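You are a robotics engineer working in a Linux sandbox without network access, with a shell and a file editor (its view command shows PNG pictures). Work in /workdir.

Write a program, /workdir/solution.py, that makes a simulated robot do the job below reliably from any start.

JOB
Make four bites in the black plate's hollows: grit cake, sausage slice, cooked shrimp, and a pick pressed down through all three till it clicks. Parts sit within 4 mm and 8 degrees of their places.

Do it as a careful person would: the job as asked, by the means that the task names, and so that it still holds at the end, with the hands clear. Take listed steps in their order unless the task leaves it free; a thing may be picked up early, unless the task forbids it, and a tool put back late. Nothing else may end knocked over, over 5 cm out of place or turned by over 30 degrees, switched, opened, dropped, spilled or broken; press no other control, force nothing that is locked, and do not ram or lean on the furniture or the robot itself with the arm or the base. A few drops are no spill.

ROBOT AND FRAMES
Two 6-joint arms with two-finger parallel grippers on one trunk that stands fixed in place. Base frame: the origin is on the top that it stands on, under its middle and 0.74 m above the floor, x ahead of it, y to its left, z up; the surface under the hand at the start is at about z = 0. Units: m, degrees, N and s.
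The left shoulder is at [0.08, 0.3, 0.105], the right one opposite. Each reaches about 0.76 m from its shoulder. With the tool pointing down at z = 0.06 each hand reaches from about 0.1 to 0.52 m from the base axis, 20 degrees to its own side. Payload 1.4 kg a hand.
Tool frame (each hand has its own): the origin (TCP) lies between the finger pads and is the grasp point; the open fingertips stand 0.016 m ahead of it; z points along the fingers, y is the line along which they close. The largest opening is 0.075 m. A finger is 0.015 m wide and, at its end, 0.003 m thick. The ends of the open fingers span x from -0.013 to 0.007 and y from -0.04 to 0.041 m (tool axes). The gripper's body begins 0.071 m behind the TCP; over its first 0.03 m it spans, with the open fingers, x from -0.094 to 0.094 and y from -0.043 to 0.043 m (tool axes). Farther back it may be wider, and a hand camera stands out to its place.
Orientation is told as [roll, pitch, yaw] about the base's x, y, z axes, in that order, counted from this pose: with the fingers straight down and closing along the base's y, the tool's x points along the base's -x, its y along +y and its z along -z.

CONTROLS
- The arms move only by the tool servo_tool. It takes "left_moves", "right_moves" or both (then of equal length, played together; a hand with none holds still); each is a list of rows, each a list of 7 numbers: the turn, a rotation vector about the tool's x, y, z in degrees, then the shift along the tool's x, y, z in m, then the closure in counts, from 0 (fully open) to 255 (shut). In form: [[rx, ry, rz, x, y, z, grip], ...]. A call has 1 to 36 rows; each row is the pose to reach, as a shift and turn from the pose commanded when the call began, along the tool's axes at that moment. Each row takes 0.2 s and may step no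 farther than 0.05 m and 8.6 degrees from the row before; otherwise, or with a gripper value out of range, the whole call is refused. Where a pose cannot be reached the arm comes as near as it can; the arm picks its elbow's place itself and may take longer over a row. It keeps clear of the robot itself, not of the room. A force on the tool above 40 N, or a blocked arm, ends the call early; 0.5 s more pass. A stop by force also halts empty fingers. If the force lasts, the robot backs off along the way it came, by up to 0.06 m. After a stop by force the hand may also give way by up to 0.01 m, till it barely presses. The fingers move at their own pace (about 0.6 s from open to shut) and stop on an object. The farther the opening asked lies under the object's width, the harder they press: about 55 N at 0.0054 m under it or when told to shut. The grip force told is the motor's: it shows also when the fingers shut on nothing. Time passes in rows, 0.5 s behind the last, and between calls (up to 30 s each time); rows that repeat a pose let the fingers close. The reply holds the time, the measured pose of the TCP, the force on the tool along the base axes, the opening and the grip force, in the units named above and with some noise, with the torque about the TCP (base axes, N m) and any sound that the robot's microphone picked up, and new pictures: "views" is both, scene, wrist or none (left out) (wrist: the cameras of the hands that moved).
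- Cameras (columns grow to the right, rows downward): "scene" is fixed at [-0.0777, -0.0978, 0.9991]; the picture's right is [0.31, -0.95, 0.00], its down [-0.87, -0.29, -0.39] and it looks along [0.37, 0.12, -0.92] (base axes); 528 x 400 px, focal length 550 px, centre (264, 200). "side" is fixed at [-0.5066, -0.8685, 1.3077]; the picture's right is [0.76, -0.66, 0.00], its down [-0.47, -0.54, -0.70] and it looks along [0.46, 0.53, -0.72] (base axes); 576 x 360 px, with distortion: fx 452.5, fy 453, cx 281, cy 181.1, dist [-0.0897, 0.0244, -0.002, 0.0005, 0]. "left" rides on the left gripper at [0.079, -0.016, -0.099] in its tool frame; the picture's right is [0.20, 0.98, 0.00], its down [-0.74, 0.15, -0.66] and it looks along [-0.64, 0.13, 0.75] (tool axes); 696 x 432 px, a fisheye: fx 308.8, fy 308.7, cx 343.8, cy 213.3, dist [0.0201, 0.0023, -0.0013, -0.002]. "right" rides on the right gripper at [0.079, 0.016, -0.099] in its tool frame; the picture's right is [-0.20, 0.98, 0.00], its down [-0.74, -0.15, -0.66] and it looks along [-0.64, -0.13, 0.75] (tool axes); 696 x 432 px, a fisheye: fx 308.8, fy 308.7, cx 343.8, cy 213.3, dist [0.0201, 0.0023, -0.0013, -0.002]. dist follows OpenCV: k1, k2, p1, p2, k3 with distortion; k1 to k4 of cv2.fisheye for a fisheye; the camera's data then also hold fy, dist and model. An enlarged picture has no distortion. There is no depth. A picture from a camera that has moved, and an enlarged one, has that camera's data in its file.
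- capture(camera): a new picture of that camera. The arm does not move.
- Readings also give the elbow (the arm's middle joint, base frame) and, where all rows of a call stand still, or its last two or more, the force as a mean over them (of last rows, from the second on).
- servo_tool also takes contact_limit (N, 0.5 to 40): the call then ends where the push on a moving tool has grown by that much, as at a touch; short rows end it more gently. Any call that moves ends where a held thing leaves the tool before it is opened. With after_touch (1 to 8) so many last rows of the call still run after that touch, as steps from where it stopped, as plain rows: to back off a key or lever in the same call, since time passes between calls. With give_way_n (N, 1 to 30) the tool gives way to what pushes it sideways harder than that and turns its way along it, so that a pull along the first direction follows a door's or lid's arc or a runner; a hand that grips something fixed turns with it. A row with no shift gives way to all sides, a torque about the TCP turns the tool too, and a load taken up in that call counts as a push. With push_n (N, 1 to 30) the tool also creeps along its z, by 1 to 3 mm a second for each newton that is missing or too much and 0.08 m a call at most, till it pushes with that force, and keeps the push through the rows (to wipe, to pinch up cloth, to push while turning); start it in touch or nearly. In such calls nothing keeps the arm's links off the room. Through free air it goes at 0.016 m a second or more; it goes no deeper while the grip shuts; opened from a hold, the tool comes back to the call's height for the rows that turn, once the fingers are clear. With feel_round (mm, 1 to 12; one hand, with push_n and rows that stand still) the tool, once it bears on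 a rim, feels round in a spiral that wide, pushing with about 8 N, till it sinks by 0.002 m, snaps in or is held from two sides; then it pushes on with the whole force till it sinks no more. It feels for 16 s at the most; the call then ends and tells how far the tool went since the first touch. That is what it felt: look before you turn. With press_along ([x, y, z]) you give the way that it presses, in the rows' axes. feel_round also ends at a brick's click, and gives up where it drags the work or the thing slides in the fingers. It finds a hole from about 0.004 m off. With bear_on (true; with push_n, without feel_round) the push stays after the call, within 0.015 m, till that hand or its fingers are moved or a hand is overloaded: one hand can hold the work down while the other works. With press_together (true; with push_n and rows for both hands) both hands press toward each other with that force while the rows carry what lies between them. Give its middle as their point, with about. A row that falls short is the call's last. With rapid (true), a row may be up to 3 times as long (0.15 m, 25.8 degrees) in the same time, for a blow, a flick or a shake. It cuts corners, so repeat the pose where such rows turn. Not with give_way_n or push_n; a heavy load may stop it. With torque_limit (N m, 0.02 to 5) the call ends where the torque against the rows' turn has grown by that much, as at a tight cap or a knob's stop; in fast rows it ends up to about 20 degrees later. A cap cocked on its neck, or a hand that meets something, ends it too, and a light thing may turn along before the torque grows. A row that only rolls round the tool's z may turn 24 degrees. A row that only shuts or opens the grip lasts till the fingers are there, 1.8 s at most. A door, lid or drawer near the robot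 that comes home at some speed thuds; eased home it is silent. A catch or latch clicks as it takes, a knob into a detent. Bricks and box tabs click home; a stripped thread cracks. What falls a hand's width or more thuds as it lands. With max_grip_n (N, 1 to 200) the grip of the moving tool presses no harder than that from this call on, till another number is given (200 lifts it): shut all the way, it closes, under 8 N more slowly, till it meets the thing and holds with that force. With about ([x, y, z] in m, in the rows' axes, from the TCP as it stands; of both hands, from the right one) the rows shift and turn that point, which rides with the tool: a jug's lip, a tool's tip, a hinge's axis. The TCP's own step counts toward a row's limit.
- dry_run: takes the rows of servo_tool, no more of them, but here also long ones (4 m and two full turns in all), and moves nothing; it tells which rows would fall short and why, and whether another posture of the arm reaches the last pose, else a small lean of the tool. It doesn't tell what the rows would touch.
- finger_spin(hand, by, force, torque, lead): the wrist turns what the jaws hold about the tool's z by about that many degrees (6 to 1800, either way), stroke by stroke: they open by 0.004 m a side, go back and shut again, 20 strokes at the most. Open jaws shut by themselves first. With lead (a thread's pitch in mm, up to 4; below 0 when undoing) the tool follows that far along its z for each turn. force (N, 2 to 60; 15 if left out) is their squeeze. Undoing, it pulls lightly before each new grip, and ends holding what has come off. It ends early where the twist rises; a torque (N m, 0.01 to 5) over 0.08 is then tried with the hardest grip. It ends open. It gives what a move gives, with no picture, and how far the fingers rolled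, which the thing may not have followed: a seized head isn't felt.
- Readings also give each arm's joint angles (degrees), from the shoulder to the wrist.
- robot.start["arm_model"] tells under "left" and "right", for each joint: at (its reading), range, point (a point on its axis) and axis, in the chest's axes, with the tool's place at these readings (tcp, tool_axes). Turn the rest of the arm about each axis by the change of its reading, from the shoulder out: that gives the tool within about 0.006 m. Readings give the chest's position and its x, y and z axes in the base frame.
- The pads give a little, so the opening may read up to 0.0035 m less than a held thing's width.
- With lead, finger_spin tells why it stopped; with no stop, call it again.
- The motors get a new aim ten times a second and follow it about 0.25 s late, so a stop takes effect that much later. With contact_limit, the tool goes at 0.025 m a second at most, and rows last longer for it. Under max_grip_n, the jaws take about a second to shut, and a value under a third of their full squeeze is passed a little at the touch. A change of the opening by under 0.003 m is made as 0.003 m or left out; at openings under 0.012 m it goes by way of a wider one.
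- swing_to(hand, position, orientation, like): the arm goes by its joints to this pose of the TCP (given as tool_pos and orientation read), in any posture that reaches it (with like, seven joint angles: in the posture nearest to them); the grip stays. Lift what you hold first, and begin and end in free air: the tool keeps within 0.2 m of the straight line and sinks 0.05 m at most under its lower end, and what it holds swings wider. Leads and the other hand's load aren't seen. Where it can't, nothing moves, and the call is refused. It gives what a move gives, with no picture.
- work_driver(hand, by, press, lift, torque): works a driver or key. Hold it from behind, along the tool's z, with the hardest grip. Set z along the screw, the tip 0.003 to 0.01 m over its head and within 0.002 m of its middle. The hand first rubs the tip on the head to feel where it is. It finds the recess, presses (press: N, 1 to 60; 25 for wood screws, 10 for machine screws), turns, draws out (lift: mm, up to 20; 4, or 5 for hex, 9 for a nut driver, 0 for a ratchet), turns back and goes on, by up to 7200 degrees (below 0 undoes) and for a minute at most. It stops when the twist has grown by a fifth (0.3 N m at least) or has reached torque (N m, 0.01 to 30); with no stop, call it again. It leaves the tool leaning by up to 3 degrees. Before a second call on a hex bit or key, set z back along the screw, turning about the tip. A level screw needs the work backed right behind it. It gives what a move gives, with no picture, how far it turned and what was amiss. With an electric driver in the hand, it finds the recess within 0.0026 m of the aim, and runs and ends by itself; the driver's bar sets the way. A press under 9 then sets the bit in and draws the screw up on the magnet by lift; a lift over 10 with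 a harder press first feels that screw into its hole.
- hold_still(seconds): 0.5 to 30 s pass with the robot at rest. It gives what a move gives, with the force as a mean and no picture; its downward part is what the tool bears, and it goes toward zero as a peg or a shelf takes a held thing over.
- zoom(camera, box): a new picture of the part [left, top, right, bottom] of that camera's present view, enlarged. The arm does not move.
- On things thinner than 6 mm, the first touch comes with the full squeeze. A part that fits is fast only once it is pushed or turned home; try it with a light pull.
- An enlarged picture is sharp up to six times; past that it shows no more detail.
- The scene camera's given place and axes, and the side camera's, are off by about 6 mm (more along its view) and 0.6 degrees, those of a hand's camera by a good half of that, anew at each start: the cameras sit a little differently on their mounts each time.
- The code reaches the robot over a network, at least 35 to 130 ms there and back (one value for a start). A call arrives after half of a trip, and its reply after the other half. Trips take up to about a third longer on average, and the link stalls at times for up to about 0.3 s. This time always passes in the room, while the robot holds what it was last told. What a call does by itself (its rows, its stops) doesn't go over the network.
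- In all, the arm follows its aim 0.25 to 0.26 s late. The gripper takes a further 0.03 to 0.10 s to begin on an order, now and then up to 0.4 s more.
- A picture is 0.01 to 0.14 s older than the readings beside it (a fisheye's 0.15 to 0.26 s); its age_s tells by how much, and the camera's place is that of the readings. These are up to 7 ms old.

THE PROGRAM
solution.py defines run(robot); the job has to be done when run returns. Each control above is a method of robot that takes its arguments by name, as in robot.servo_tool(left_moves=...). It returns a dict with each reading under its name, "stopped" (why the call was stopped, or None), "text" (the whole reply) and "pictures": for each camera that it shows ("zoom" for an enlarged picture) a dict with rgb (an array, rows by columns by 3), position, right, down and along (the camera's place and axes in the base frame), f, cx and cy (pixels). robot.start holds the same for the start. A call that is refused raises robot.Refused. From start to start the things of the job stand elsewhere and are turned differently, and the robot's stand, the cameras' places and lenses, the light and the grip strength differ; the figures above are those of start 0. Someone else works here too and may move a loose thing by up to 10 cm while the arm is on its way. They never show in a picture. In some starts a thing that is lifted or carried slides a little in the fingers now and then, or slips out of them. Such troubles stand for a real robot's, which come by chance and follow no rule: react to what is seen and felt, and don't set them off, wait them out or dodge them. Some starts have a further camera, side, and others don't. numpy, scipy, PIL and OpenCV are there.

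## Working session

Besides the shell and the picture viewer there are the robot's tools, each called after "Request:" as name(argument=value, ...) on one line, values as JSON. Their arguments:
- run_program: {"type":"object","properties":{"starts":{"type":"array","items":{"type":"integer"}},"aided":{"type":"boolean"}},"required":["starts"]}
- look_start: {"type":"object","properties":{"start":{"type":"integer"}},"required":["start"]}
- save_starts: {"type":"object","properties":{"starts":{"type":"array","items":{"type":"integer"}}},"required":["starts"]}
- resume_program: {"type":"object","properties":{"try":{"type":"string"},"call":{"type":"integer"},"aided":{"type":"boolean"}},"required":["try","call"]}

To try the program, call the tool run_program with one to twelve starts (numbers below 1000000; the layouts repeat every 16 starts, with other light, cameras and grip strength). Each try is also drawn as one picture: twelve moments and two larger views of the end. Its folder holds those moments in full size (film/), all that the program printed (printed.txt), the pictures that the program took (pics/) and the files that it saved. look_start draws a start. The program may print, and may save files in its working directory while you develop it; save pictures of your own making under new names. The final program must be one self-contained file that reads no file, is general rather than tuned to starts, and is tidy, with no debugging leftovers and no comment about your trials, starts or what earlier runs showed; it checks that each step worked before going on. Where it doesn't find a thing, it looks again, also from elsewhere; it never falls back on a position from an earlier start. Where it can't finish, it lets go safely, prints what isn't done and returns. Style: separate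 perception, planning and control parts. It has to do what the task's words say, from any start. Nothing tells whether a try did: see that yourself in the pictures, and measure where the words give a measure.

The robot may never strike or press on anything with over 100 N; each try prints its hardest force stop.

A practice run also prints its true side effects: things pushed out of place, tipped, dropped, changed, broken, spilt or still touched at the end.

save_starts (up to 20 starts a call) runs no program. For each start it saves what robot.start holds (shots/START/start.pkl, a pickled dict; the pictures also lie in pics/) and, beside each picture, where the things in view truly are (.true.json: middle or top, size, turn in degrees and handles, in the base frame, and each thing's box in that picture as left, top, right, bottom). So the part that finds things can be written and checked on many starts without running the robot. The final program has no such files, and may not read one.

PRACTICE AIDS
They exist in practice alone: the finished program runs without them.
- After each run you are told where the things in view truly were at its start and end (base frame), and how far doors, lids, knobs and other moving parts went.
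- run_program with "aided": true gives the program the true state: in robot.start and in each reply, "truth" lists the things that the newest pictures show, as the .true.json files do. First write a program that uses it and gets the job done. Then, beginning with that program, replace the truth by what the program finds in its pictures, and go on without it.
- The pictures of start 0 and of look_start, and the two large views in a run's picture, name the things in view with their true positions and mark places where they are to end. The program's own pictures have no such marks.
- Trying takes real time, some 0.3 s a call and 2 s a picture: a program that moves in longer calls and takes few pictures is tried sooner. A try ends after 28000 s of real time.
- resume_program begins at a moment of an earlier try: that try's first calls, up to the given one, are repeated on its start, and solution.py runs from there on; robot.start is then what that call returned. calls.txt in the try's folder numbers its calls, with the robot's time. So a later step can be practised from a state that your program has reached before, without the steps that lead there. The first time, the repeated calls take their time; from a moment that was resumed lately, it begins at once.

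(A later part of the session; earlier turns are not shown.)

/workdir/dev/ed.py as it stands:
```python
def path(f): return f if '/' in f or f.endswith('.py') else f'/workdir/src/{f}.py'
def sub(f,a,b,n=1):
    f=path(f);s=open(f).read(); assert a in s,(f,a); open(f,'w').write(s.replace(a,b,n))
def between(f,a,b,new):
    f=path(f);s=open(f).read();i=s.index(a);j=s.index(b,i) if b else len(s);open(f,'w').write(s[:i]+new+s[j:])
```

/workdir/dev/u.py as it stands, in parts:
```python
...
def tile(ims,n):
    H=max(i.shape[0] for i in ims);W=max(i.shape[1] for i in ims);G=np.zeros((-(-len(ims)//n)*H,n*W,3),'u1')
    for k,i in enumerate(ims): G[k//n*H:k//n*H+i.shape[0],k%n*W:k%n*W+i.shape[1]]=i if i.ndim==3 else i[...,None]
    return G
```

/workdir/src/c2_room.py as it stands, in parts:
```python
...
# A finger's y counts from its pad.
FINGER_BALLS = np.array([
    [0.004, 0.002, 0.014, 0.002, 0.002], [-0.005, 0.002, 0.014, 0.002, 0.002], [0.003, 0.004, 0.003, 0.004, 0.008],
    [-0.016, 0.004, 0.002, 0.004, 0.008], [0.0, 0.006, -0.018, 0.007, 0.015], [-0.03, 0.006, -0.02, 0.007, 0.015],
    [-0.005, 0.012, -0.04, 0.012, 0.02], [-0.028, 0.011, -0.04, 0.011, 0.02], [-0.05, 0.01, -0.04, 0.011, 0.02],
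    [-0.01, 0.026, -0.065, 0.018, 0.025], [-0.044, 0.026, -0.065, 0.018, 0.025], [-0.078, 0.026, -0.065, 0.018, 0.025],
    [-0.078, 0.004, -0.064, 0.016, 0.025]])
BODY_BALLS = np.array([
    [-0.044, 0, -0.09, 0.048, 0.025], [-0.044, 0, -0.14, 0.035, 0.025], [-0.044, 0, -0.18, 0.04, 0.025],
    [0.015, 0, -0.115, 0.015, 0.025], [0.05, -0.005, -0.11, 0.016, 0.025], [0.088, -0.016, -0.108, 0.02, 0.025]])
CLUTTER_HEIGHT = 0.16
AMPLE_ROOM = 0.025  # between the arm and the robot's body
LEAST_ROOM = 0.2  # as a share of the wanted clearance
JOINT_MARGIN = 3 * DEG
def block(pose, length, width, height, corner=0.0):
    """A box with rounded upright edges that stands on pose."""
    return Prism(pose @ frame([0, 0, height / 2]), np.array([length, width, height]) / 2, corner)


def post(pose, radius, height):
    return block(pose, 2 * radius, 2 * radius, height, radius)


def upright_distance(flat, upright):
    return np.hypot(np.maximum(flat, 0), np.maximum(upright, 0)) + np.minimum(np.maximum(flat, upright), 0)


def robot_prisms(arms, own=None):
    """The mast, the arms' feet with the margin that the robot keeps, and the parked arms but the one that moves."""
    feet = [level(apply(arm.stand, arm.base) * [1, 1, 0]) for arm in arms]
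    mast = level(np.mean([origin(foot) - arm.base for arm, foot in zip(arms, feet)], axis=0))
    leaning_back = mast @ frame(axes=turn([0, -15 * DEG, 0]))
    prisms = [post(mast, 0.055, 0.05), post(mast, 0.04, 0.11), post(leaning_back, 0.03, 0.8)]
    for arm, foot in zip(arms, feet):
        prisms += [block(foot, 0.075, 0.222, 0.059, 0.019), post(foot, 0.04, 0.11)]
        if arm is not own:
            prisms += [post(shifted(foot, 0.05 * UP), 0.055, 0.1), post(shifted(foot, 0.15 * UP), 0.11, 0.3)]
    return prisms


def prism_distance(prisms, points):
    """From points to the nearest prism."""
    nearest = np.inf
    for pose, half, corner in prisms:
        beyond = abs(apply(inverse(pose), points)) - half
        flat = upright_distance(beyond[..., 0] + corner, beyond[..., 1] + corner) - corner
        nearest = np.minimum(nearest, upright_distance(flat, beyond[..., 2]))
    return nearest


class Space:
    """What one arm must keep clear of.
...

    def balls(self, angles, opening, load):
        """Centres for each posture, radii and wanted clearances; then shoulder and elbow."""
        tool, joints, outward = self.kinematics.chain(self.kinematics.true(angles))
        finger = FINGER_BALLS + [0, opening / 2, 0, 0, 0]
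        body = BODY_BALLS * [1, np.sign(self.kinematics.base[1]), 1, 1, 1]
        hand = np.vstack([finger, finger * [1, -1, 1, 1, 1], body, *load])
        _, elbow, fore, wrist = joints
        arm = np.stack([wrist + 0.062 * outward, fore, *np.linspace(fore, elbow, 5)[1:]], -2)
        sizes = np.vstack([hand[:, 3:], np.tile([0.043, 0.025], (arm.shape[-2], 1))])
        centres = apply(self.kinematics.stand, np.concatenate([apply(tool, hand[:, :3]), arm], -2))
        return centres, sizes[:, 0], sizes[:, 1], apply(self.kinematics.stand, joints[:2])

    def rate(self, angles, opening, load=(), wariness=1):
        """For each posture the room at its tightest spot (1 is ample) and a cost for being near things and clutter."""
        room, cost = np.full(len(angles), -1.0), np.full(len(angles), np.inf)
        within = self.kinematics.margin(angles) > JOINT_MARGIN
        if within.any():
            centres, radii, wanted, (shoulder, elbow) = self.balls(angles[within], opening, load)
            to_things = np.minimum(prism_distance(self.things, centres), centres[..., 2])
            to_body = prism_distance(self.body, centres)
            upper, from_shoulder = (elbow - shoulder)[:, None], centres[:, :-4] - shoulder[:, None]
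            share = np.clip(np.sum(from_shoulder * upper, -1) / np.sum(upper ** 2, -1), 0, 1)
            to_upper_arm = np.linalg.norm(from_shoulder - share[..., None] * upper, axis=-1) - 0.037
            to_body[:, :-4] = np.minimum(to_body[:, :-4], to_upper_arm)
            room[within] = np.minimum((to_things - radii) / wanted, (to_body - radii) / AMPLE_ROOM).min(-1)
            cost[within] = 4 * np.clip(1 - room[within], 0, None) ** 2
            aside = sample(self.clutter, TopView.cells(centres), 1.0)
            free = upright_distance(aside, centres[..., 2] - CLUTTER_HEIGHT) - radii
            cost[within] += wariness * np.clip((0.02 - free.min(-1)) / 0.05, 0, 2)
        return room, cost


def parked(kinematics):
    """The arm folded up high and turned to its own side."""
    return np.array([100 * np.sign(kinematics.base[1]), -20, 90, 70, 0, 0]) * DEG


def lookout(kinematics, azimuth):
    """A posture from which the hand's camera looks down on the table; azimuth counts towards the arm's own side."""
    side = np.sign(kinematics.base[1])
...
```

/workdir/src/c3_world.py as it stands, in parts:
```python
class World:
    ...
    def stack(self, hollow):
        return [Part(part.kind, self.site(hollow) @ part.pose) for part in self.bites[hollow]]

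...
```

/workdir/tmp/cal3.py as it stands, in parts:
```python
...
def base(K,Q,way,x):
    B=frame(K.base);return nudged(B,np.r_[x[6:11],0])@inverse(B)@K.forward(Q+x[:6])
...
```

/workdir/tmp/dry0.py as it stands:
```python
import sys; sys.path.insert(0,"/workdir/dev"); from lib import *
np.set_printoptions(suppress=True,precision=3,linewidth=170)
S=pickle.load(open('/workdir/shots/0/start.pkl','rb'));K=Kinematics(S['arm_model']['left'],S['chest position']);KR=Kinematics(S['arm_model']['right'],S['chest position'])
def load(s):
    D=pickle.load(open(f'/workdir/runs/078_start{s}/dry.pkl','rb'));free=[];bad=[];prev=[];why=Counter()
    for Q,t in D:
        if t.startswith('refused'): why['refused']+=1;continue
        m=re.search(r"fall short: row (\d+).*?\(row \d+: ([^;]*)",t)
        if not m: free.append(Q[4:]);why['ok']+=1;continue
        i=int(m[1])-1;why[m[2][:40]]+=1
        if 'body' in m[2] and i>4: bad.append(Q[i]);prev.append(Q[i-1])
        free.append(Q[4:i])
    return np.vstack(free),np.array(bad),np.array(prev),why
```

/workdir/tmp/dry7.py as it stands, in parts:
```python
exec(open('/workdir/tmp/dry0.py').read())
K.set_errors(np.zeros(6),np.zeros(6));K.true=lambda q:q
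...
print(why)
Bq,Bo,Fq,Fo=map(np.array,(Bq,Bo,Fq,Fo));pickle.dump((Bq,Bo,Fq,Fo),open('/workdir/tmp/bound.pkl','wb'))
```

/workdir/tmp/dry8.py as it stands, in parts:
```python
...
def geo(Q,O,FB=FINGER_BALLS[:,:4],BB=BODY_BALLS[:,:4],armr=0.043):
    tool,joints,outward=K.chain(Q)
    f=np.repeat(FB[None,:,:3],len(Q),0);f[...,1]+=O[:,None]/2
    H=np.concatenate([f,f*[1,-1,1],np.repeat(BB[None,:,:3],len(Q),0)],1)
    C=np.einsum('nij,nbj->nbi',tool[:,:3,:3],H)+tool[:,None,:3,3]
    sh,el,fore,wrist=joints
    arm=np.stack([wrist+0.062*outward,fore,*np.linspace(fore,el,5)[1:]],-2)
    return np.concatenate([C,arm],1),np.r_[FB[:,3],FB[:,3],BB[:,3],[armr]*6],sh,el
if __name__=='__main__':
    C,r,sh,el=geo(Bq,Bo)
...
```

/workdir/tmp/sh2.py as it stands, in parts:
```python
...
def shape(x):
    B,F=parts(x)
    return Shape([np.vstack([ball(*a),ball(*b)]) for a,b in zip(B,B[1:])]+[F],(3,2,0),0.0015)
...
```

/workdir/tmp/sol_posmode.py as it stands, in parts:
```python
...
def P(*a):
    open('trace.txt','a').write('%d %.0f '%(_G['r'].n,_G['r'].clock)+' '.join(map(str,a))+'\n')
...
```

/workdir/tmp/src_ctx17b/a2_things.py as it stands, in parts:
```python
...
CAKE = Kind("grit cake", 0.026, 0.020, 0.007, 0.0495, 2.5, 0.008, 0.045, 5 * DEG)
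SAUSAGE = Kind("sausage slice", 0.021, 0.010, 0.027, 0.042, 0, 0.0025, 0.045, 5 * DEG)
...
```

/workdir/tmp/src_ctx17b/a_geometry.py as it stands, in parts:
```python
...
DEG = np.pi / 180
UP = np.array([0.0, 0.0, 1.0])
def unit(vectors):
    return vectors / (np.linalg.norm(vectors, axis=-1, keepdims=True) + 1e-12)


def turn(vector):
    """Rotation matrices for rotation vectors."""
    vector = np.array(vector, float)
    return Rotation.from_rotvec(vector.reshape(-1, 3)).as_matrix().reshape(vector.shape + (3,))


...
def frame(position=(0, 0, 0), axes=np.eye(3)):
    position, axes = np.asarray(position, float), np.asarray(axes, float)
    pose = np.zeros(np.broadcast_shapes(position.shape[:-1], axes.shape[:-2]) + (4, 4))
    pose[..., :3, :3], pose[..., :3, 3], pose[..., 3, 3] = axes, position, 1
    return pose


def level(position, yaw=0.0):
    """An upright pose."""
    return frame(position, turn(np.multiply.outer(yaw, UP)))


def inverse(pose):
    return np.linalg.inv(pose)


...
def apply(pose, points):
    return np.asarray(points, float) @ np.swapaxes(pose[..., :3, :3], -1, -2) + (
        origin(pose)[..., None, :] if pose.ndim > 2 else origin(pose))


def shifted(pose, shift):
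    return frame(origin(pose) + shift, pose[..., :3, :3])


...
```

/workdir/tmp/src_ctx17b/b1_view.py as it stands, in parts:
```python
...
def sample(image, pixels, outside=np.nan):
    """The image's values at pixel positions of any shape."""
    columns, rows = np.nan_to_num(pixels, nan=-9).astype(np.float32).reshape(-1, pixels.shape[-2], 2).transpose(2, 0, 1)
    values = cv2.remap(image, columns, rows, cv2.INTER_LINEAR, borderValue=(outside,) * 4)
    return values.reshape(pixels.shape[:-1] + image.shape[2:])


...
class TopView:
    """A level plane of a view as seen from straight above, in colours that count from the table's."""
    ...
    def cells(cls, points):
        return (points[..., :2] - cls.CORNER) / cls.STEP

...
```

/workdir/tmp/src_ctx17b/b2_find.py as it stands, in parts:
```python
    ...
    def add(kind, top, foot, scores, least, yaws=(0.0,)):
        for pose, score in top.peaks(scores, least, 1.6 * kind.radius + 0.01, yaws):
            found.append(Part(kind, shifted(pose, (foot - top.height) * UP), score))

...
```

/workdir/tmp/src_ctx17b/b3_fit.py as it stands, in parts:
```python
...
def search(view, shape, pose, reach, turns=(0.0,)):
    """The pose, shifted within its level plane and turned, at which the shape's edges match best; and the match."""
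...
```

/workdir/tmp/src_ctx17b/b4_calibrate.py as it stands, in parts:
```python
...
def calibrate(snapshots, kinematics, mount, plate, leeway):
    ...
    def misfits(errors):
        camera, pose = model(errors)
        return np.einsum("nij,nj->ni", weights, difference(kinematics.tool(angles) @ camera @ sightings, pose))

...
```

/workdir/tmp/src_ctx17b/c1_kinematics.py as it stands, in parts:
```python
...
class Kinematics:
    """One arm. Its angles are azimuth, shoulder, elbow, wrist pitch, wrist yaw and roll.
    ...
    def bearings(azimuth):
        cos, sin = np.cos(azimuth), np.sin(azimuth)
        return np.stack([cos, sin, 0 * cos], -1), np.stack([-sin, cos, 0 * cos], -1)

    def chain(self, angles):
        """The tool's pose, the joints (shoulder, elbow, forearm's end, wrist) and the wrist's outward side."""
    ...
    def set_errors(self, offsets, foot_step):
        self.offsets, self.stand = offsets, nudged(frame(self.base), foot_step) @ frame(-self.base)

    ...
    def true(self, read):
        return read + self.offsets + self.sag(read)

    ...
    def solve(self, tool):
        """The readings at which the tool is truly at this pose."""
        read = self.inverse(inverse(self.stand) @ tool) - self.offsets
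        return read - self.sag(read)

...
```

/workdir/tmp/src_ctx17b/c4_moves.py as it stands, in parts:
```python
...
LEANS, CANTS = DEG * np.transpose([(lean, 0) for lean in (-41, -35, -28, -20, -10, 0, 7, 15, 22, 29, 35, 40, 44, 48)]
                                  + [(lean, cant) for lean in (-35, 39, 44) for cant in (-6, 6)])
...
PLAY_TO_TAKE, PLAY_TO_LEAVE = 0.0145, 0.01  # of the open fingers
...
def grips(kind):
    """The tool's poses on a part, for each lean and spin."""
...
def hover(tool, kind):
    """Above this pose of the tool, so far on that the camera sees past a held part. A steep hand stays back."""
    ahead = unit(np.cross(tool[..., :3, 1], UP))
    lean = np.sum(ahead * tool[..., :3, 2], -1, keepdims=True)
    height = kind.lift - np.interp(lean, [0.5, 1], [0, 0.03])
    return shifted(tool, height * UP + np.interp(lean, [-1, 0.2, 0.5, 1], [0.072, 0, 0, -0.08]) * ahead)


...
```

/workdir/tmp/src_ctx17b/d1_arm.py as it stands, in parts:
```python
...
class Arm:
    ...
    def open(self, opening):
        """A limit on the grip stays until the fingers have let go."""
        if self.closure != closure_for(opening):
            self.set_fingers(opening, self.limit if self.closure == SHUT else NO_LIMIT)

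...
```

```bash
cd /workdir && cat > tmp/dry9.py <<'EOF'
exec(open('/workdir/tmp/dry0.py').read())
K.set_errors(np.zeros(6),np.zeros(6));K.true=lambda q:q
Bq,Bo,Fq,Fo=pickle.load(open('/workdir/tmp/bound.pkl','rb'))
def prep(Q):
    tool,(sh,el,fore,wrist),outward=K.chain(Q)
    out,across=K.bearings(Q[:,0]);up=np.tile(UP,(len(Q),1))
    L1=frame(sh,np.stack([out,across,up],-1));al=unit(el-sh)
    L2=frame(sh,np.stack([np.cross(across,al),across,al],-1))
    W=np.tile(frame(K.base),(len(Q),1,1));M=np.tile(np.eye(4),(len(Q),1,1));M2=np.tile(frame(axes=turn([0,-15*DEG,0])),(len(Q),1,1))
    arm=np.stack([wrist+0.062*outward,fore,*np.linspace(fore,el,5)[1:]],-2)
    return tool,inverse(np.array([W,L1,L2,M,M2])),arm
def rbox(P,s):
    # centre3 half3 corner round
    b=abs(P-s[...,:3])-s[...,3:6];c=s[...,6]
    return upright_distance(upright_distance(b[...,0]+c,b[...,1]+c)-c,b[...,2])-s[...,7]
class Model:
    def __init__(s,FB,BB,shapes,frames,armr):
        s.nf,s.nb,s.frames=len(FB),len(BB),np.array(frames);s.p=np.r_[np.ravel(FB),np.ravel(BB),np.ravel(shapes),armr]
    def split(s,p):
        a=4*s.nf;b=a+4*s.nb;return p[:a].reshape(-1,4),p[a:b].reshape(-1,4),p[b:-2].reshape(-1,8),p[-2:]
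    def balls(s,p):
        F,B,S,ar=s.split(p);return np.vstack([F,F*[1,-1,1,1],B]),np.r_[[.5]*s.nf,[-.5]*s.nf,[0]*s.nb],S,ar
    def full(s,p,G,O):
        tool,inv,arm=G;H,sg,S,ar=s.balls(p);P=np.repeat(H[None,:,:3],len(O),0);P[...,1]+=np.outer(O,sg)
        C=np.concatenate([np.einsum('nij,nbj->nbi',tool[:,:3,:3],P)+tool[:,None,:3,3],arm],1);r=np.r_[H[:,3],ar[0],[ar[1]]*5]
        d=[]
        for sh,f in zip(S,s.frames):
            x=rbox(np.einsum('nij,nbj->nbi',inv[f][:,:3,:3],C)+inv[f][:,None,:3,3],sh)-r
            if f in(1,2): x[:,-4:]=1
            d.append(x)
        d=np.array(d);return d.min((0,2)),d.min(2).argmin(0),d.min(0).argmin(1)
    def act(s,p,G,O,w,b):
        tool,inv,arm=G;H,sg,S,ar=s.balls(p);n=np.arange(len(O));hb=np.minimum(b,len(H)-1);P=H[hb,:3].copy();P[:,1]+=O*sg[hb]
        C=np.where((b<len(H))[:,None],np.einsum('nij,nj->ni',tool[:,:3,:3],P)+tool[:,:3,3],arm[n,np.maximum(b-len(H),0)]);r=np.r_[H[:,3],ar[0],[ar[1]]*5][b]
        I=inv[s.frames[w],n];return rbox(np.einsum('nij,nj->ni',I[:,:3,:3],C)+I[:,:3,3],S[w])-r
    def fit(s,free,its=25,prior=0.3):
        p0=s.p.copy();idx=np.flatnonzero(free)
        for it in range(its):
            d,w,b=s.full(s.p,G,O);wt=np.where(isfree&(d>0),0,1/np.sqrt(1+(d/0.002)**2)**.5)
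            J=np.array([(s.act(s.p+1e-5*np.eye(len(s.p))[i],G,O,w,b)-d)/1e-5 for i in idx]).T*wt[:,None]
            A=J.T@J+(prior**2+4)*np.eye(len(idx));s.p[idx]+=np.linalg.solve(A,-J.T@(d*wt)-prior**2*(s.p-p0)[idx]).clip(-.004,.004)
        s.report()
    def report(s,detail=False):
        d,w,b=s.full(s.p,G,O);print('bound',np.percentile(d[~isfree],[1,5,25,50,75,95,99])*1e3,'free',np.percentile(d[isfree],[1,5,25])*1e3)
        if detail:
            for k in np.unique(w):
                m=(w==k)&~isfree
                if m.any(): print(k,m.sum(),np.percentile(d[m],[5,50,95])*1e3,Counter(b[m].tolist()).most_common(6))
G=prep(np.vstack([Bq,Fq]));O=np.r_[Bo,Fo];isfree=np.arange(len(O))>=len(Bq)
SH=[[0,0,0,.02,.085,.04,.001,.015],[0,0,0,.025,.025,.06,.025,.012],[0,0,0,.015,.025,.015,.001,.02],[0,0,.13,.001,.001,.13,.0,.035],[0,0,0,.025,.025,.08,.025,.012],[0,0,.4,.01,.01,.4,.01,.012]]
FR=[0,0,1,2,3,4]
if __name__=='__main__':
    M=Model(FINGER_BALLS[:,:4],BODY_BALLS[:,:4],SH,FR,[.043,.043]);M.report()
    free=np.zeros(len(M.p),bool);free[4*(M.nf+M.nb):]=1
    M.fit(free);print(M.split(M.p)[2]*1e3,M.p[-2:]);M.report(True)
    extra=[[0.088,-0.016+y,-0.108+z,0.012] for y in(-.012,.012) for z in(-.012,.012)]
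    M2=Model(FINGER_BALLS[:,:4],np.vstack([BODY_BALLS[:,:4],extra]),M.split(M.p)[2],FR,M.p[-2:])
    M2.fit(np.ones(len(M2.p),bool),50);[print(x*1e3) for x in M2.split(M2.p)];M2.report(True)
    pickle.dump(M2.p,open('/workdir/tmp/m2.pkl','wb'))
EOF
time python tmp/dry9.py
```

```text
bound [-17.331 -13.413  -7.154  -1.205   4.032  10.49   14.37 ] free [-14.749 -12.33   -6.904]
bound [-10.08   -7.542  -2.718   0.914   4.235   7.827  10.833] free [-11.344  -9.043  -5.57 ]
[[ -1.926  -2.288   7.471  31.397 103.195  47.471  28.444   1.833]
 [ -4.492  -3.775   0.198  25.44   21.085  60.198  28.226  11.748]
 [ -3.719   1.843   3.763  15.242  15.664   7.065  13.925  23.84 ]
 [ -7.801   8.344 133.698  -1.44    4.189 126.319  -3.817  37.73 ]
 [ -0.668  -1.327 -17.368  14.723  18.844  62.632  23.616  32.589]
 [ 10.552   3.08  400.     16.553  -1.752 400.     15.8    12.578]] [0.04  0.043]
bound [-10.08   -7.542  -2.718   0.914   4.235   7.827  10.833] free [-11.344  -9.043  -5.57 ]
0 3668 [-7.422  1.859  7.877] [(31, 932), (9, 418), (22, 333), (6, 297), (0, 262), (19, 247)]
1 44 [-7.266  1.247  8.636] [(31, 25), (24, 9), (0, 4), (9, 3), (23, 1), (10, 1)]
2 2575 [-7.982 -0.017  7.824] [(31, 868), (9, 537), (22, 452), (30, 155), (11, 109), (24, 108)]
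3 1050 [-5.699  0.165  6.268] [(31, 941), (9, 90), (22, 12), (24, 3), (10, 3), (23, 1)]
4 440 [-8.152  1.789 11.932] [(31, 80), (24, 45), (22, 39), (0, 35), (16, 32), (13, 32)]
5 216 [-9.504  1.182  9.726] [(32, 133), (31, 25), (24, 16), (11, 11), (25, 8), (26, 7)]
bound [-6.317 -3.175 -1.047  0.054  1.219  4.065  7.838] free [-6.908 -3.77   0.828]
[[  1.153   3.613   1.16    9.183]
 [ -6.498   6.001  20.006   2.206]
 [  2.923   3.759  -7.495  10.98 ]
 [-15.76    2.374   1.645  10.115]
 [ -0.104   7.327 -28.662  14.706]
 [-31.219   4.685 -21.138  13.541]
 [  1.559  14.891 -44.38   12.74 ]
 [-28.344   7.6   -34.78   15.543]
 [-50.014   6.26  -46.011  20.498]
 [ -3.445  14.786 -62.484  19.159]
 [-46.24   13.465 -64.667  20.02 ]
 [-83.257  14.641 -62.788  18.414]
 [-79.116   2.335 -63.031  19.806]]
[[ -59.398   -1.255  -88.059   43.726]
 [ -44.567   -0.258 -142.466   34.566]
 [ -42.337   -0.63  -175.867   35.57 ]
 [   4.396    9.01  -106.082   14.246]
 [  72.286  -13.946 -110.731   18.642]
 [ 100.635  -12.776 -112.113    7.038]
 [  92.939  -29.724 -113.746    8.686]
 [  79.008  -25.692 -101.832   11.039]
 [  85.872  -10.186 -120.386   12.001]
 [  84.809  -13.614 -103.24    12.759]]
[[ -0.379  -2.043   9.817  39.198 108.633  49.817  36.586  -5.467]
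 [ -4.13   -5.72    0.499  25.551  20.678  60.499  28.417  11.653]
 [ -7.098  -1.333  -1.678   2.593  -2.487   0.5     2.126  45.466]
 [ -6.541   3.843 132.13    0.661   1.029 127.887  -4.536  38.3  ]
 [ -2.217  -0.894 -18.43   -5.085  -7.028  61.57   -6.492  51.786]
 [ 10.889   0.068 400.     14.335   2.45  400.     12.794  11.522]]
[39.488 43.   ]
bound [-6.317 -3.175 -1.047  0.054  1.219  4.065  7.838] free [-6.908 -3.77   0.828]
0 3813 [-3.116  0.089  3.528] [(9, 384), (6, 346), (0, 286), (22, 280), (19, 259), (13, 236)]
1 5 [-2.711  0.174  1.552] [(34, 3), (32, 1), (24, 1)]
2 2488 [-2.308 -0.049  2.718] [(9, 506), (22, 386), (32, 238), (31, 197), (30, 194), (34, 150)]
3 1030 [-4.254  0.09   5.754] [(31, 439), (32, 403), (33, 89), (35, 38), (9, 35), (22, 13)]
4 453 [-5.875  0.316  6.303] [(24, 49), (32, 38), (14, 34), (13, 28), (16, 26), (19, 25)]
5 204 [-6.738  0.588  5.816] [(36, 136), (24, 12), (31, 10), (11, 10), (32, 9), (26, 8)]
real	1m5.511s
user	1m11.942s
sys	0m1.098s
```

```bash
cd /workdir && cat > tmp/dry10.py <<'EOF'
exec(open('/workdir/tmp/dry9.py').read().split("if __name__")[0])
extra=[[0,0,0,0]]*4
M=Model(FINGER_BALLS[:,:4],np.vstack([BODY_BALLS[:,:4],extra]),SH,FR,[0,0]);M.p=pickle.load(open('/workdir/tmp/m2.pkl','rb'))
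KK=Kinematics(S['arm_model']['left'],S['chest position'])
def margin(q,o): return M.full(M.p,prep(q),np.full(len(q),o))
if __name__=='__main__':
  L,C=np.meshgrid(np.arange(-45,50,5)*DEG,np.array([-12,-6,0,6,12])*DEG);LEANS,CANTS=L.ravel(),C.ravel()
  for kind,xy in [(SAUSAGE,(0.132,0.38)),(SAUSAGE,(-0.029,0.32)),(CAKE,(0.065,0.146)),(CAKE,(0.014,0.16))]:
    T=level([*xy,0])@grips(kind);q=KK.solve(T).reshape(-1,6);qh=KK.solve(hover(T,kind)).reshape(-1,6)
    ok=(KK.margin(q)>5*DEG);idx=np.flatnonzero(ok)
    d,w,b=margin(q[ok],kind.width+PLAY_TO_TAKE);okh=KK.margin(qh[ok])>3*DEG;dh=np.where(okh,margin(np.nan_to_num(qh[ok]),kind.width+PLAY_TO_TAKE)[0],-1)
    print(kind.name,xy,[(t,(d>t*1e-3).sum(),((d>t*1e-3)&(dh>t*1e-3)).sum()) for t in(0,5,10,15,20)])
    seen=set()
    for i in np.argsort(-d):
        l=idx[i]//72
        if l in seen or d[i]<0.003: continue
        if len(seen)>7 and CANTS[l]: continue
        seen.add(l);print('    lean %.0f cant %.0f spin %d  grip %.0f (%d,%d) hover %.0f q'%(LEANS[l]/DEG,CANTS[l]/DEG,idx[i]%72*5,d[i]*1e3,w[i],b[i],dh[i]*1e3),(q[ok][i]/DEG).round(0))
        if len(seen)>13: break
EOF
python tmp/dry10.py
```

```text
sausage slice (0.132, 0.38) [(0, np.int64(169), np.int64(151)), (5, np.int64(123), np.int64(107)), (10, np.int64(78), np.int64(65)), (15, np.int64(33), np.int64(23)), (20, np.int64(6), np.int64(3))]
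    lean 25 cant -12 spin 340  grip 23 (3,32) hover 34 q [ 12.  11. 122.  81.  14. -30.]
    lean -45 cant -12 spin 45  grip 21 (3,31) hover -1000 q [ 46.  24. 110.  87.   1.  -0.]
    lean 30 cant -12 spin 50  grip 20 (0,0) hover 44 q [ 46.  18. 113.  85.   3.   7.]
    lean -40 cant -12 spin 50  grip 17 (3,31) hover 40 q [ 49.  18. 113.  84.  -0.   1.]
    lean -35 cant -12 spin 330  grip 15 (2,22) hover 24 q [  6.  -1. 130.  76.  16. -33.]
    lean -30 cant -12 spin 340  grip 15 (3,32) hover 23 q [ 15.  -7. 130.  75.  12. -33.]
    lean -25 cant -12 spin 345  grip 9 (2,22) hover 22 q [ 23. -17. 133.  73.   7. -37.]
    lean -20 cant -12 spin 355  grip 4 (3,33) hover 14 q [ 33. -26. 135.  72.   1. -38.]
sausage slice (-0.029, 0.32) [(0, np.int64(55), np.int64(55)), (5, np.int64(44), np.int64(44)), (10, np.int64(35), np.int64(35)), (15, np.int64(26), np.int64(26)), (20, np.int64(13), np.int64(13))]
    lean -45 cant -12 spin 210  grip 28 (3,31) hover 43 q [-166.   16.  119.   84.  -11.   12.]
    lean -40 cant -12 spin 210  grip 27 (3,31) hover 42 q [-167.    9.  122.   81.  -10.   14.]
    lean 30 cant -12 spin 215  grip 26 (1,0) hover 51 q [-167.   10.  122.   82.   -8.   21.]
    lean -35 cant -12 spin 215  grip 24 (1,0) hover 42 q [-165.    1.  126.   79.  -10.   18.]
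    lean 25 cant -12 spin 225  grip 20 (1,0) hover 35 q [-154.    6.  126.   79.  -16.   12.]
    lean -30 cant -12 spin 215  grip 16 (2,9) hover 34 q [-167.   -9.  130.   77.   -8.   21.]
grit cake (0.065, 0.146) [(0, np.int64(205), np.int64(168)), (5, np.int64(138), np.int64(109)), (10, np.int64(93), np.int64(65)), (15, np.int64(58), np.int64(34)), (20, np.int64(41), np.int64(21))]
    lean 25 cant -12 spin 305  grip 32 (0,0) hover -1000 q [-70.  21. 106.  87. -14.   8.]
    lean -35 cant -12 spin 305  grip 30 (4,23) hover 49 q [-73.  15. 109.  83.  -9.  16.]
    lean -45 cant -12 spin 310  grip 30 (0,1) hover -1000 q [-69.  27. 102.  90. -13.  14.]
    lean 30 cant -12 spin 310  grip 29 (0,0) hover -1000 q [-72.  22. 104.  88.  -9.  21.]
    lean -30 cant -12 spin 305  grip 29 (0,2) hover 51 q [-74.   7. 113.  78.  -8.  18.]
    lean -40 cant -12 spin 310  grip 29 (0,0) hover -1000 q [-70.  21. 106.  87. -12.  16.]
    lean -20 cant -12 spin 295  grip 28 (2,35) hover 45 q [-82. -13. 125.  68.  -1.  17.]
    lean -25 cant -12 spin 300  grip 27 (4,24) hover 49 q [-78.  -3. 119.  73.  -4.  18.]
grit cake (0.014, 0.16) [(0, np.int64(183), np.int64(160)), (5, np.int64(122), np.int64(106)), (10, np.int64(84), np.int64(71)), (15, np.int64(52), np.int64(42)), (20, np.int64(33), np.int64(25))]
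    lean -35 cant -12 spin 205  grip 30 (4,10) hover 48 q [-129.   10.  114.   81.   11.  -24.]
    lean -45 cant -12 spin 200  grip 29 (0,13) hover -1000 q [-134.   22.  109.   87.   16.  -21.]
    lean 30 cant -12 spin 205  grip 29 (3,32) hover 47 q [-133.   16.  111.   83.   17.  -16.]
    lean 25 cant -12 spin 200  grip 28 (0,13) hover -1000 q [-130.   18.  110.   86.   12.  -28.]
    lean -40 cant -12 spin 200  grip 28 (0,13) hover 50 q [-133.   16.  111.   83.   15.  -23.]
    lean -30 cant -12 spin 205  grip 28 (0,15) hover 41 q [-126.    2.  118.   77.    9.  -27.]
    lean -25 cant -12 spin 205  grip 25 (0,15) hover 32 q [-123.   -8.  123.   72.    5.  -32.]
    lean -20 cant -12 spin 205  grip 20 (0,17) hover 30 q [-117.  -18.  128.   69.   -1.  -38.]
```

```bash
cd /workdir && cat > tmp/dry11.py <<'EOF'
exec(open('/workdir/tmp/dry9.py').read().split("if __name__")[0])
# guard hand: own small set of balls; body simplified
FB=np.array([[0,4,1,9],[-15,3,1,10],[0,7,-28,15],[-30,5,-24,14],[0,14,-46,14],[-50,6,-46,20],[-3,15,-62,19],[-46,13,-65,20],[-82,12,-63,19]])*1e-3
BB=np.array([[-55,0,-88,44],[-44,0,-142,35],[-42,0,-176,36],[4,5,-106,14],[72,-14,-111,18],[98,-13,-112,9],[90,-28,-110,10]])*1e-3
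SH=np.array([[0,0,0,34,103,54,32,0],[0,0,0,35,35,60,35,0],[0,0,0,0,0,0,0,47],[0,0,132,0,0,132,0,39],[0,0,0,44,44,95,44,0],[0,0,400,25,25,400,25,0]])*1e-3
class M3(Model):
    def split(s,p):
        F,B,S,a=Model.split(s,p);S=S.copy();S[[1,4,5],4]=S[[1,4,5],3];S[[1,4,5],6]=S[[1,4,5],3];return F,B,S,a
M=M3(FB,BB,SH,FR,[.04,.043]);M.report()
fs=np.zeros((6,8),bool);fs[0,3:7]=1;fs[2,[0,7]]=1;fs[3,[0,7]]=1;fs[4,[3,5]]=1;fs[5,[0,3]]=1
if len(sys.argv)>1: fs[2,0]=fs[3,0]=fs[5,0]=0
free=np.r_[np.ones(4*(M.nf+M.nb),bool),fs.ravel(),1,0].astype(bool)
M.fit(free,45);[print((x*1e3).round()) for x in M.split(M.p)];M.report(True)
pickle.dump(M.p,open('/workdir/tmp/m3%s.pkl'%len(sys.argv),'wb'))
EOF
(python tmp/dry11.py > tmp/o1.txt &  python tmp/dry11.py x > tmp/o2.txt; wait); cat tmp/o1.txt tmp/o2.txt
```

```text
bound [-11.715  -8.787  -5.685  -1.528   1.742   5.486   9.239] free [-15.811 -10.21   -3.881]
bound [-6.795 -3.943 -1.387  0.095  1.634  4.635  8.356] free [-6.42  -3.585  0.43 ]
[[  1.   3.  -3.   5.]
 [ -9.   2.   7.   6.]
 [ -1.   6. -30.  10.]
 [-31.  -1. -37.  19.]
 [  5.  20. -45.   2.]
 [-51.   9. -50.  13.]
 [ -4.  16. -64.  12.]
 [-48.   9. -67.  18.]
 [-84.  16. -64.  11.]]
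[[ -62.   -2.  -91.   35.]
 [ -45.    0. -145.   28.]
 [ -39.   -3. -173.   28.]
 [   1.    6. -102.   13.]
 [  77.  -16. -113.   16.]
 [ 101.  -12. -116.   -1.]
 [  95.  -35. -115.   -2.]]
[[  0.   0.   0.  39. 108.  63.  36.   0.]
 [  0.   0.   0.  35.  35.  60.  35.   0.]
 [ -0.   0.   0.   0.   0.   0.   0.  47.]
 [ -5.   0. 132.   0.   0. 132.   0.  47.]
 [  0.   0.   0.  50.  50.  56.  50.   0.]
 [ 22.   0. 400.  25.  25. 400.  25.   0.]]
[27. 43.]
bound [-6.795 -3.943 -1.387  0.095  1.634  4.635  8.356] free [-6.42  -3.585  0.43 ]
0 3799 [-3.634  0.121  4.345] [(22, 585), (0, 404), (6, 403), (4, 322), (9, 310), (15, 294)]
2 2377 [-3.113  0.021  2.964] [(6, 503), (22, 499), (15, 376), (24, 168), (23, 155), (17, 92)]
3 1160 [-5.529  0.142  5.208] [(23, 437), (24, 434), (22, 248), (6, 23), (15, 17), (8, 1)]
4 364 [-2.848  0.072  5.131] [(10, 63), (1, 35), (17, 32), (0, 29), (9, 27), (22, 23)]
5 293 [-9.436  0.781  8.907] [(25, 136), (17, 35), (8, 30), (18, 21), (22, 16), (24, 15)]
bound [-11.715  -8.787  -5.685  -1.528   1.742   5.486   9.239] free [-15.811 -10.21   -3.881]
bound [-7.016 -4.154 -1.368  0.108  1.769  4.868  9.012] free [-9.613 -4.956 -0.689]
[[  1.   2.  -3.   8.]
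 [-10.   3.  13.   5.]
 [  1.   8. -31.  10.]
 [-27.  -5. -36.  24.]
 [  4.  19. -47.   5.]
 [-52.   8. -51.  16.]
 [ -3.  16. -64.  13.]
 [-41.  11. -68.  18.]
 [-82.  16. -65.  13.]]
[[ -65.   -3.  -93.   35.]
 [ -45.    0. -144.   30.]
 [ -42.   -1. -176.   32.]
 [   1.    7. -102.   14.]
 [  76.  -16. -113.   18.]
 [  99.  -12. -117.    3.]
 [  94.  -34. -116.    1.]]
[[  0.   0.   0.  37. 106.  62.  34.   0.]
 [  0.   0.   0.  35.  35.  60.  35.   0.]
 [  0.   0.   0.   0.   0.   0.   0.  44.]
 [  0.   0. 132.   0.   0. 132.   0.  42.]
 [  0.   0.   0.  45.  45.  81.  45.   0.]
 [  0.   0. 400.  26.  26. 400.  26.   0.]]
[32. 43.]
bound [-7.016 -4.154 -1.368  0.108  1.769  4.868  9.012] free [-9.613 -4.956 -0.689]
0 3824 [-3.877  0.109  4.351] [(22, 548), (0, 413), (6, 378), (4, 321), (9, 321), (15, 276)]
2 2472 [-3.171 -0.01   3.109] [(22, 558), (6, 507), (15, 370), (24, 178), (23, 166), (17, 102)]
3 1039 [-5.561  0.238  5.271] [(23, 438), (24, 434), (22, 153), (15, 8), (6, 6)]
4 498 [-8.733  1.086  9.299] [(10, 59), (17, 50), (15, 47), (9, 35), (1, 33), (0, 29)]
5 160 [-2.425  1.114 14.068] [(25, 113), (17, 13), (24, 12), (23, 7), (8, 7), (22, 3)]
```

```bash
cd /workdir && cat > tmp/dry12.py <<'EOF'
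exec(open('/workdir/tmp/dry11.py').read().split("M=M3")[0])
FB=FINGER_BALLS[:,:4].copy();BB=np.vstack([BODY_BALLS[:5,:4],np.array([[77,-16,-112,17],[95,-12,-115,7],[91,-30,-114,7]])*1e-3])
M=M3(FB,BB,SH,FR,[.035,.043]);M.report()
fs=np.zeros((6,8),bool);fs[0,3:7]=1;fs[2,[7]]=1;fs[4,[3,5]]=1;fs[5,[3]]=1
ff=np.zeros(FB.shape,bool);ff[:,3]=1;fb=np.zeros(BB.shape,bool);fb[:,3]=1;fb[5:]=1
if len(sys.argv)>1: ff[[6,9,10,11]]=1
free=np.r_[ff.ravel(),fb.ravel(),fs.ravel(),1,0].astype(bool)
M.fit(free,35);[print((x*1e3).round().astype(int).tolist()) for x in M.split(M.p)];M.report(True)
pickle.dump(M.p,open('/workdir/tmp/m4%s.pkl'%len(sys.argv),'wb'))
EOF
(python tmp/dry12.py > tmp/o1.txt &  python tmp/dry12.py x > tmp/o2.txt; wait); cat tmp/o1.txt tmp/o2.txt
```

```text
bound [-18.495 -16.295  -6.099  -1.23    3.593   8.072  10.263] free [-20.669 -13.96   -6.331]
bound [-8.371 -5.512 -1.829  0.179  2.515  6.702 10.126] free [-8.944 -5.123 -1.476]
[[4, 2, 14, -2], [-5, 2, 14, 5], [3, 4, 3, 6], [-16, 4, 2, 7], [0, 6, -18, 11], [-30, 6, -20, 10], [-5, 12, -40, 16], [-28, 11, -40, 10], [-50, 10, -40, 13], [-10, 26, -65, 11], [-44, 26, -65, 6], [-78, 26, -65, 6], [-78, 4, -64, 27]]
[[-44, 0, -90, 43], [-44, 0, -140, 32], [-44, 0, -180, 36], [15, 0, -115, 16], [50, -5, -110, 10], [75, -17, -114, 20], [99, -12, -117, 5], [95, -35, -116, 2]]
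[[0, 0, 0, 35, 104, 61, 32, 0], [0, 0, 0, 35, 35, 60, 35, 0], [0, 0, 0, 0, 0, 0, 0, 42], [0, 0, 132, 0, 0, 132, 0, 39], [0, 0, 0, 44, 44, 73, 44, 0], [0, 0, 400, 23, 23, 400, 23, 0]]
[35, 43]
bound [-8.371 -5.512 -1.829  0.179  2.515  6.702 10.126] free [-8.944 -5.123 -1.476]
0 3804 [-5.131  0.171  6.78 ] [(6, 542), (31, 523), (19, 401), (2, 365), (9, 290), (15, 285)]
1 10 [-2.4   -0.372  1.341] [(2, 4), (33, 2), (32, 2), (31, 1), (9, 1)]
2 2484 [-5.588  0.002  5.684] [(31, 549), (9, 442), (22, 375), (32, 172), (33, 170), (6, 100)]
3 1038 [-5.304  0.313  5.491] [(32, 453), (33, 428), (31, 142), (22, 9), (9, 6)]
4 478 [-9.183  1.172 10.693] [(25, 63), (19, 34), (22, 31), (16, 30), (12, 29), (21, 28)]
5 179 [-4.269  0.96  13.889] [(34, 110), (25, 27), (33, 13), (12, 10), (32, 8), (31, 4)]
bound [-18.495 -16.295  -6.099  -1.23    3.593   8.072  10.263] free [-20.669 -13.96   -6.331]
bound [-7.35  -4.273 -1.411  0.111  1.853  4.888  9.062] free [-9.595 -5.448 -0.928]
[[4, 2, 14, -2], [-5, 2, 14, 5], [3, 4, 3, 6], [-16, 4, 2, 5], [0, 6, -18, 11], [-30, 6, -20, 11], [1, 13, -41, 11], [-28, 11, -40, 11], [-50, 10, -40, 13], [-3, 16, -63, 17], [-43, 16, -67, 16], [-81, 14, -65, 17], [-78, 4, -64, 17]]
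[[-44, 0, -90, 44], [-44, 0, -140, 32], [-44, 0, -180, 36], [15, 0, -115, 12], [50, -5, -110, 6], [77, -16, -113, 20], [100, -12, -116, 4], [94, -34, -116, 4]]
[[0, 0, 0, 35, 104, 60, 32, 0], [0, 0, 0, 35, 35, 60, 35, 0], [0, 0, 0, 0, 0, 0, 0, 42], [0, 0, 132, 0, 0, 132, 0, 39], [0, 0, 0, 43, 43, 78, 43, 0], [0, 0, 400, 23, 23, 400, 23, 0]]
[35, 43]
bound [-7.35  -4.273 -1.411  0.111  1.853  4.888  9.062] free [-9.595 -5.448 -0.928]
0 3815 [-4.08   0.121  4.318] [(31, 554), (9, 433), (6, 369), (2, 346), (22, 310), (19, 285)]
2 2493 [-3.212 -0.004  3.155] [(31, 560), (9, 546), (22, 386), (33, 177), (32, 156), (24, 105)]
3 1028 [-5.512  0.284  5.278] [(33, 440), (32, 413), (31, 161), (22, 8), (9, 6)]
4 496 [-8.214  1.346  9.772] [(22, 52), (24, 51), (14, 40), (21, 34), (31, 32), (33, 26)]
5 161 [-2.736  1.107 14.554] [(34, 112), (24, 14), (33, 11), (11, 8), (32, 7), (25, 4)]
```

```bash
cd /workdir && cat > tmp/e18b.py <<'EOF'
import sys; sys.path.insert(0,'/workdir/dev')
from ed import *
between('c2_room','FINGER_BALLS = np','CLUTTER_HEIGHT','''FINGER_BALLS = np.array([
    [0.004, 0.002, 0.014, 0.002, 0.002], [-0.005, 0.002, 0.014, 0.002, 0.002], [0.003, 0.004, 0.003, 0.004, 0.008],
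    [-0.016, 0.004, 0.002, 0.004, 0.008], [0.0, 0.006, -0.018, 0.008, 0.015], [-0.03, 0.006, -0.02, 0.008, 0.015],
    [0.0, 0.013, -0.041, 0.012, 0.02], [-0.028, 0.011, -0.04, 0.011, 0.02], [-0.05, 0.01, -0.04, 0.012, 0.02],
    [-0.003, 0.016, -0.063, 0.018, 0.03], [-0.043, 0.016, -0.066, 0.018, 0.03], [-0.081, 0.014, -0.065, 0.018, 0.03]])
BODY_BALLS = np.array([
    [-0.044, 0, -0.09, 0.046, 0.025], [-0.044, 0, -0.14, 0.035, 0.025], [-0.044, 0, -0.18, 0.04, 0.025],
    [0.015, 0, -0.115, 0.015, 0.025], [0.05, -0.005, -0.11, 0.014, 0.025], [0.077, -0.016, -0.113, 0.02, 0.03],
    [0.1, -0.012, -0.116, 0.005, 0.03], [0.094, -0.034, -0.116, 0.005, 0.03]])
UPPER_ARM_RADIUS = 0.041
''')
between('c2_room','def robot_prisms','def prism_distance','''def robot_prisms(arms, own=None):
    """The mast, the arms' feet with the margin that the robot keeps, and the parked arms but the one that moves."""
    mast = np.eye(4)
    prisms = [post(mast, 0.045, 0.08), post(frame(axes=turn([0, -15 * DEG, 0])), 0.027, 0.8)]
    for arm in arms:
        foot = level(arm.base)
        prisms += [block(foot, 0.072, 0.21, 0.061, 0.032), post(foot, 0.035, 0.11)]
        if arm is not own:
            prisms += [post(shifted(foot, 0.05 * UP), 0.055, 0.1), post(shifted(foot, 0.15 * UP), 0.11, 0.3)]
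    return prisms


''')
sub('c2_room','''    mast = np.eye(4)
    prisms = [post(mast, 0.045, 0.08), post(''','''    prisms = [post(np.eye(4), 0.045, 0.08), post(''')
between('c2_room','    def balls(','def parked','''    def balls(self, angles, opening, load):
        """Centres for each posture, radii and wanted clearances; then shoulder and elbow."""
        tool, joints, outward = self.kinematics.chain(angles)
        finger = FINGER_BALLS + [0, opening / 2, 0, 0, 0]
        body = BODY_BALLS * [1, np.sign(self.kinematics.base[1]), 1, 1, 1]
        hand = np.vstack([finger, finger * [1, -1, 1, 1, 1], body, *load])
        shoulder, elbow, fore, wrist = joints
        arm = np.stack([wrist + 0.062 * outward, fore, *np.linspace(fore, elbow, 5)[1:]], -2)
        sizes = np.vstack([hand[:, 3:], np.tile([0.043, 0.025], (arm.shape[-2], 1))])
        return np.concatenate([apply(tool, hand[:, :3]), arm], -2), sizes[:, 0], sizes[:, 1], shoulder, elbow

    def body_room(self, angles, opening, load):
        """The room to the robot's body. The robot stops short of that by its readings, so these count here."""
        centres, radii, _, shoulder, elbow = self.balls(angles, opening, load)
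        upper, from_shoulder = (elbow - shoulder)[:, None], centres[:, :-4] - shoulder[:, None]
        share = np.clip(np.sum(from_shoulder * upper, -1) / np.sum(upper ** 2, -1), 0, 1)
        to_upper_arm = np.linalg.norm(from_shoulder - share[..., None] * upper, axis=-1) - UPPER_ARM_RADIUS
        distance = prism_distance(self.body, centres)
        distance[:, :-4] = np.minimum(distance[:, :-4], to_upper_arm)
        return (distance - radii).min(-1) / AMPLE_ROOM

    def rate(self, angles, opening, load=(), wariness=1):
        """For each posture the room at its tightest spot (1 is ample) and a cost for being near things and clutter."""
        room, cost = np.full(len(angles), -1.0), np.full(len(angles), np.inf)
        within = self.kinematics.margin(angles) > JOINT_MARGIN
        if within.any():
            centres, radii, wanted, *_ = self.balls(self.kinematics.true(angles[within]), opening, load)
            centres = apply(self.kinematics.stand, centres)
            distance = np.minimum(prism_distance(self.things, centres), centres[..., 2])
            rooms = ((distance - radii) / wanted).min(-1), self.body_room(angles[within], opening, load)
            room[within] = np.min(rooms, axis=0)
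            cost[within] = 4 * np.clip(1 - room[within], 0, None) ** 2
            aside = sample(self.clutter, TopView.cells(centres), 1.0)
            free = upright_distance(aside, centres[..., 2] - CLUTTER_HEIGHT) - radii
            cost[within] += wariness * np.clip((0.02 - free.min(-1)) / 0.05, 0, 2)
        return room, cost


''')
EOF
python tmp/e18b.py && cat > tmp/dry13.py <<'EOF'
exec(open('/workdir/tmp/dry0.py').read())
Bq,Bo,Fq,Fo=pickle.load(open('/workdir/tmp/bound.pkl','rb'))
sp=Space(K,[],robot_prisms([KR,K],K),None,[],0.2)
d=np.zeros(len(Bq))
for o in np.unique(Bo): m=Bo==o;d[m]=sp.body_room(Bq[m],o,())*25
print(np.percentile(d,[1,5,25,50,75,95,99]))
A=[load(s) for s in (91,80,66)];F,B,Pv=(np.vstack([a[i] for a in A]) for i in range(3))
fine=np.abs(B-Pv).max(1)<3*DEG
print('old set barred',np.percentile(sp.body_room(B[fine],0.064,())*25,[50,90,95,99,100]),'prev',np.percentile(sp.body_room(Pv[fine],0.064,())*25,[1,5,50]))
import glob
rows=set()
for f in sorted(glob.glob('/workdir/runs/07[69]_start*/trace.txt')):
    for l in open(f):
        m=re.search(r'BARRED (\w+) (\d+) of (\d+) \[(.*)\] ([\d.]+)',l)
        if m: rows.add((m[1],m[4],m[5],m[3]))
R=[]
for a,q,o,n in sorted(rows):
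    k=K if a=='left' else KR;q=np.array([list(map(float,q.split()))])*DEG
    R.append((Space(k,[],robot_prisms([KR,K],k),None,[],0.2).body_room(q,float(o),())[0]*25,a,n,(q[0]/DEG).round()))
R.sort(key=lambda r:-r[0]);print(len(R),np.percentile([r[0] for r in R],[10,50,90]));[print('%.1f'%r[0],*r[1:]) for r in R[:14]]
EOF
python tmp/dry13.py
```

```text
[-12.476  -7.368  -3.129  -1.019   0.783   3.928   6.402]
old set barred [-1.989  3.015  5.267 10.531 17.762] prev [-11.55   -5.764   2.058]
75 [-6.866  0.168  5.504]
8.4 left 36 [-98. -34. 126.  81. -12. -44.]
6.1 right 36 [-37. -34. 126.  84.   5.  44.]
5.9 left 36 [-99. -34. 125.  79.   8.  37.]
5.8 right 36 [-30. -29. 126.  84.   2.  42.]
5.8 right 36 [-31. -35. 126.  84.   2.  42.]
5.6 right 3 [-31. -26. 135.  72.   0.  38.]
5.6 right 36 [-33. -35. 126.  84.   3.  43.]
5.6 left 36 [-96. -39. 128.  78.  13.  40.]
5.4 right 3 [-31. -26. 135.  72.   0.  38.]
5.0 right 4 [-34. -28. 130.  78.   1.  39.]
4.6 right 36 [-37. -34. 127.  83.   5.  43.]
4.4 left 36 [-107.  -26.  122.   89.  -16.  -98.]
4.4 right 3 [-31. -26. 135.  72.   0.  37.]
4.4 right 3 [-31. -25. 135.  72.   0.  37.]
```

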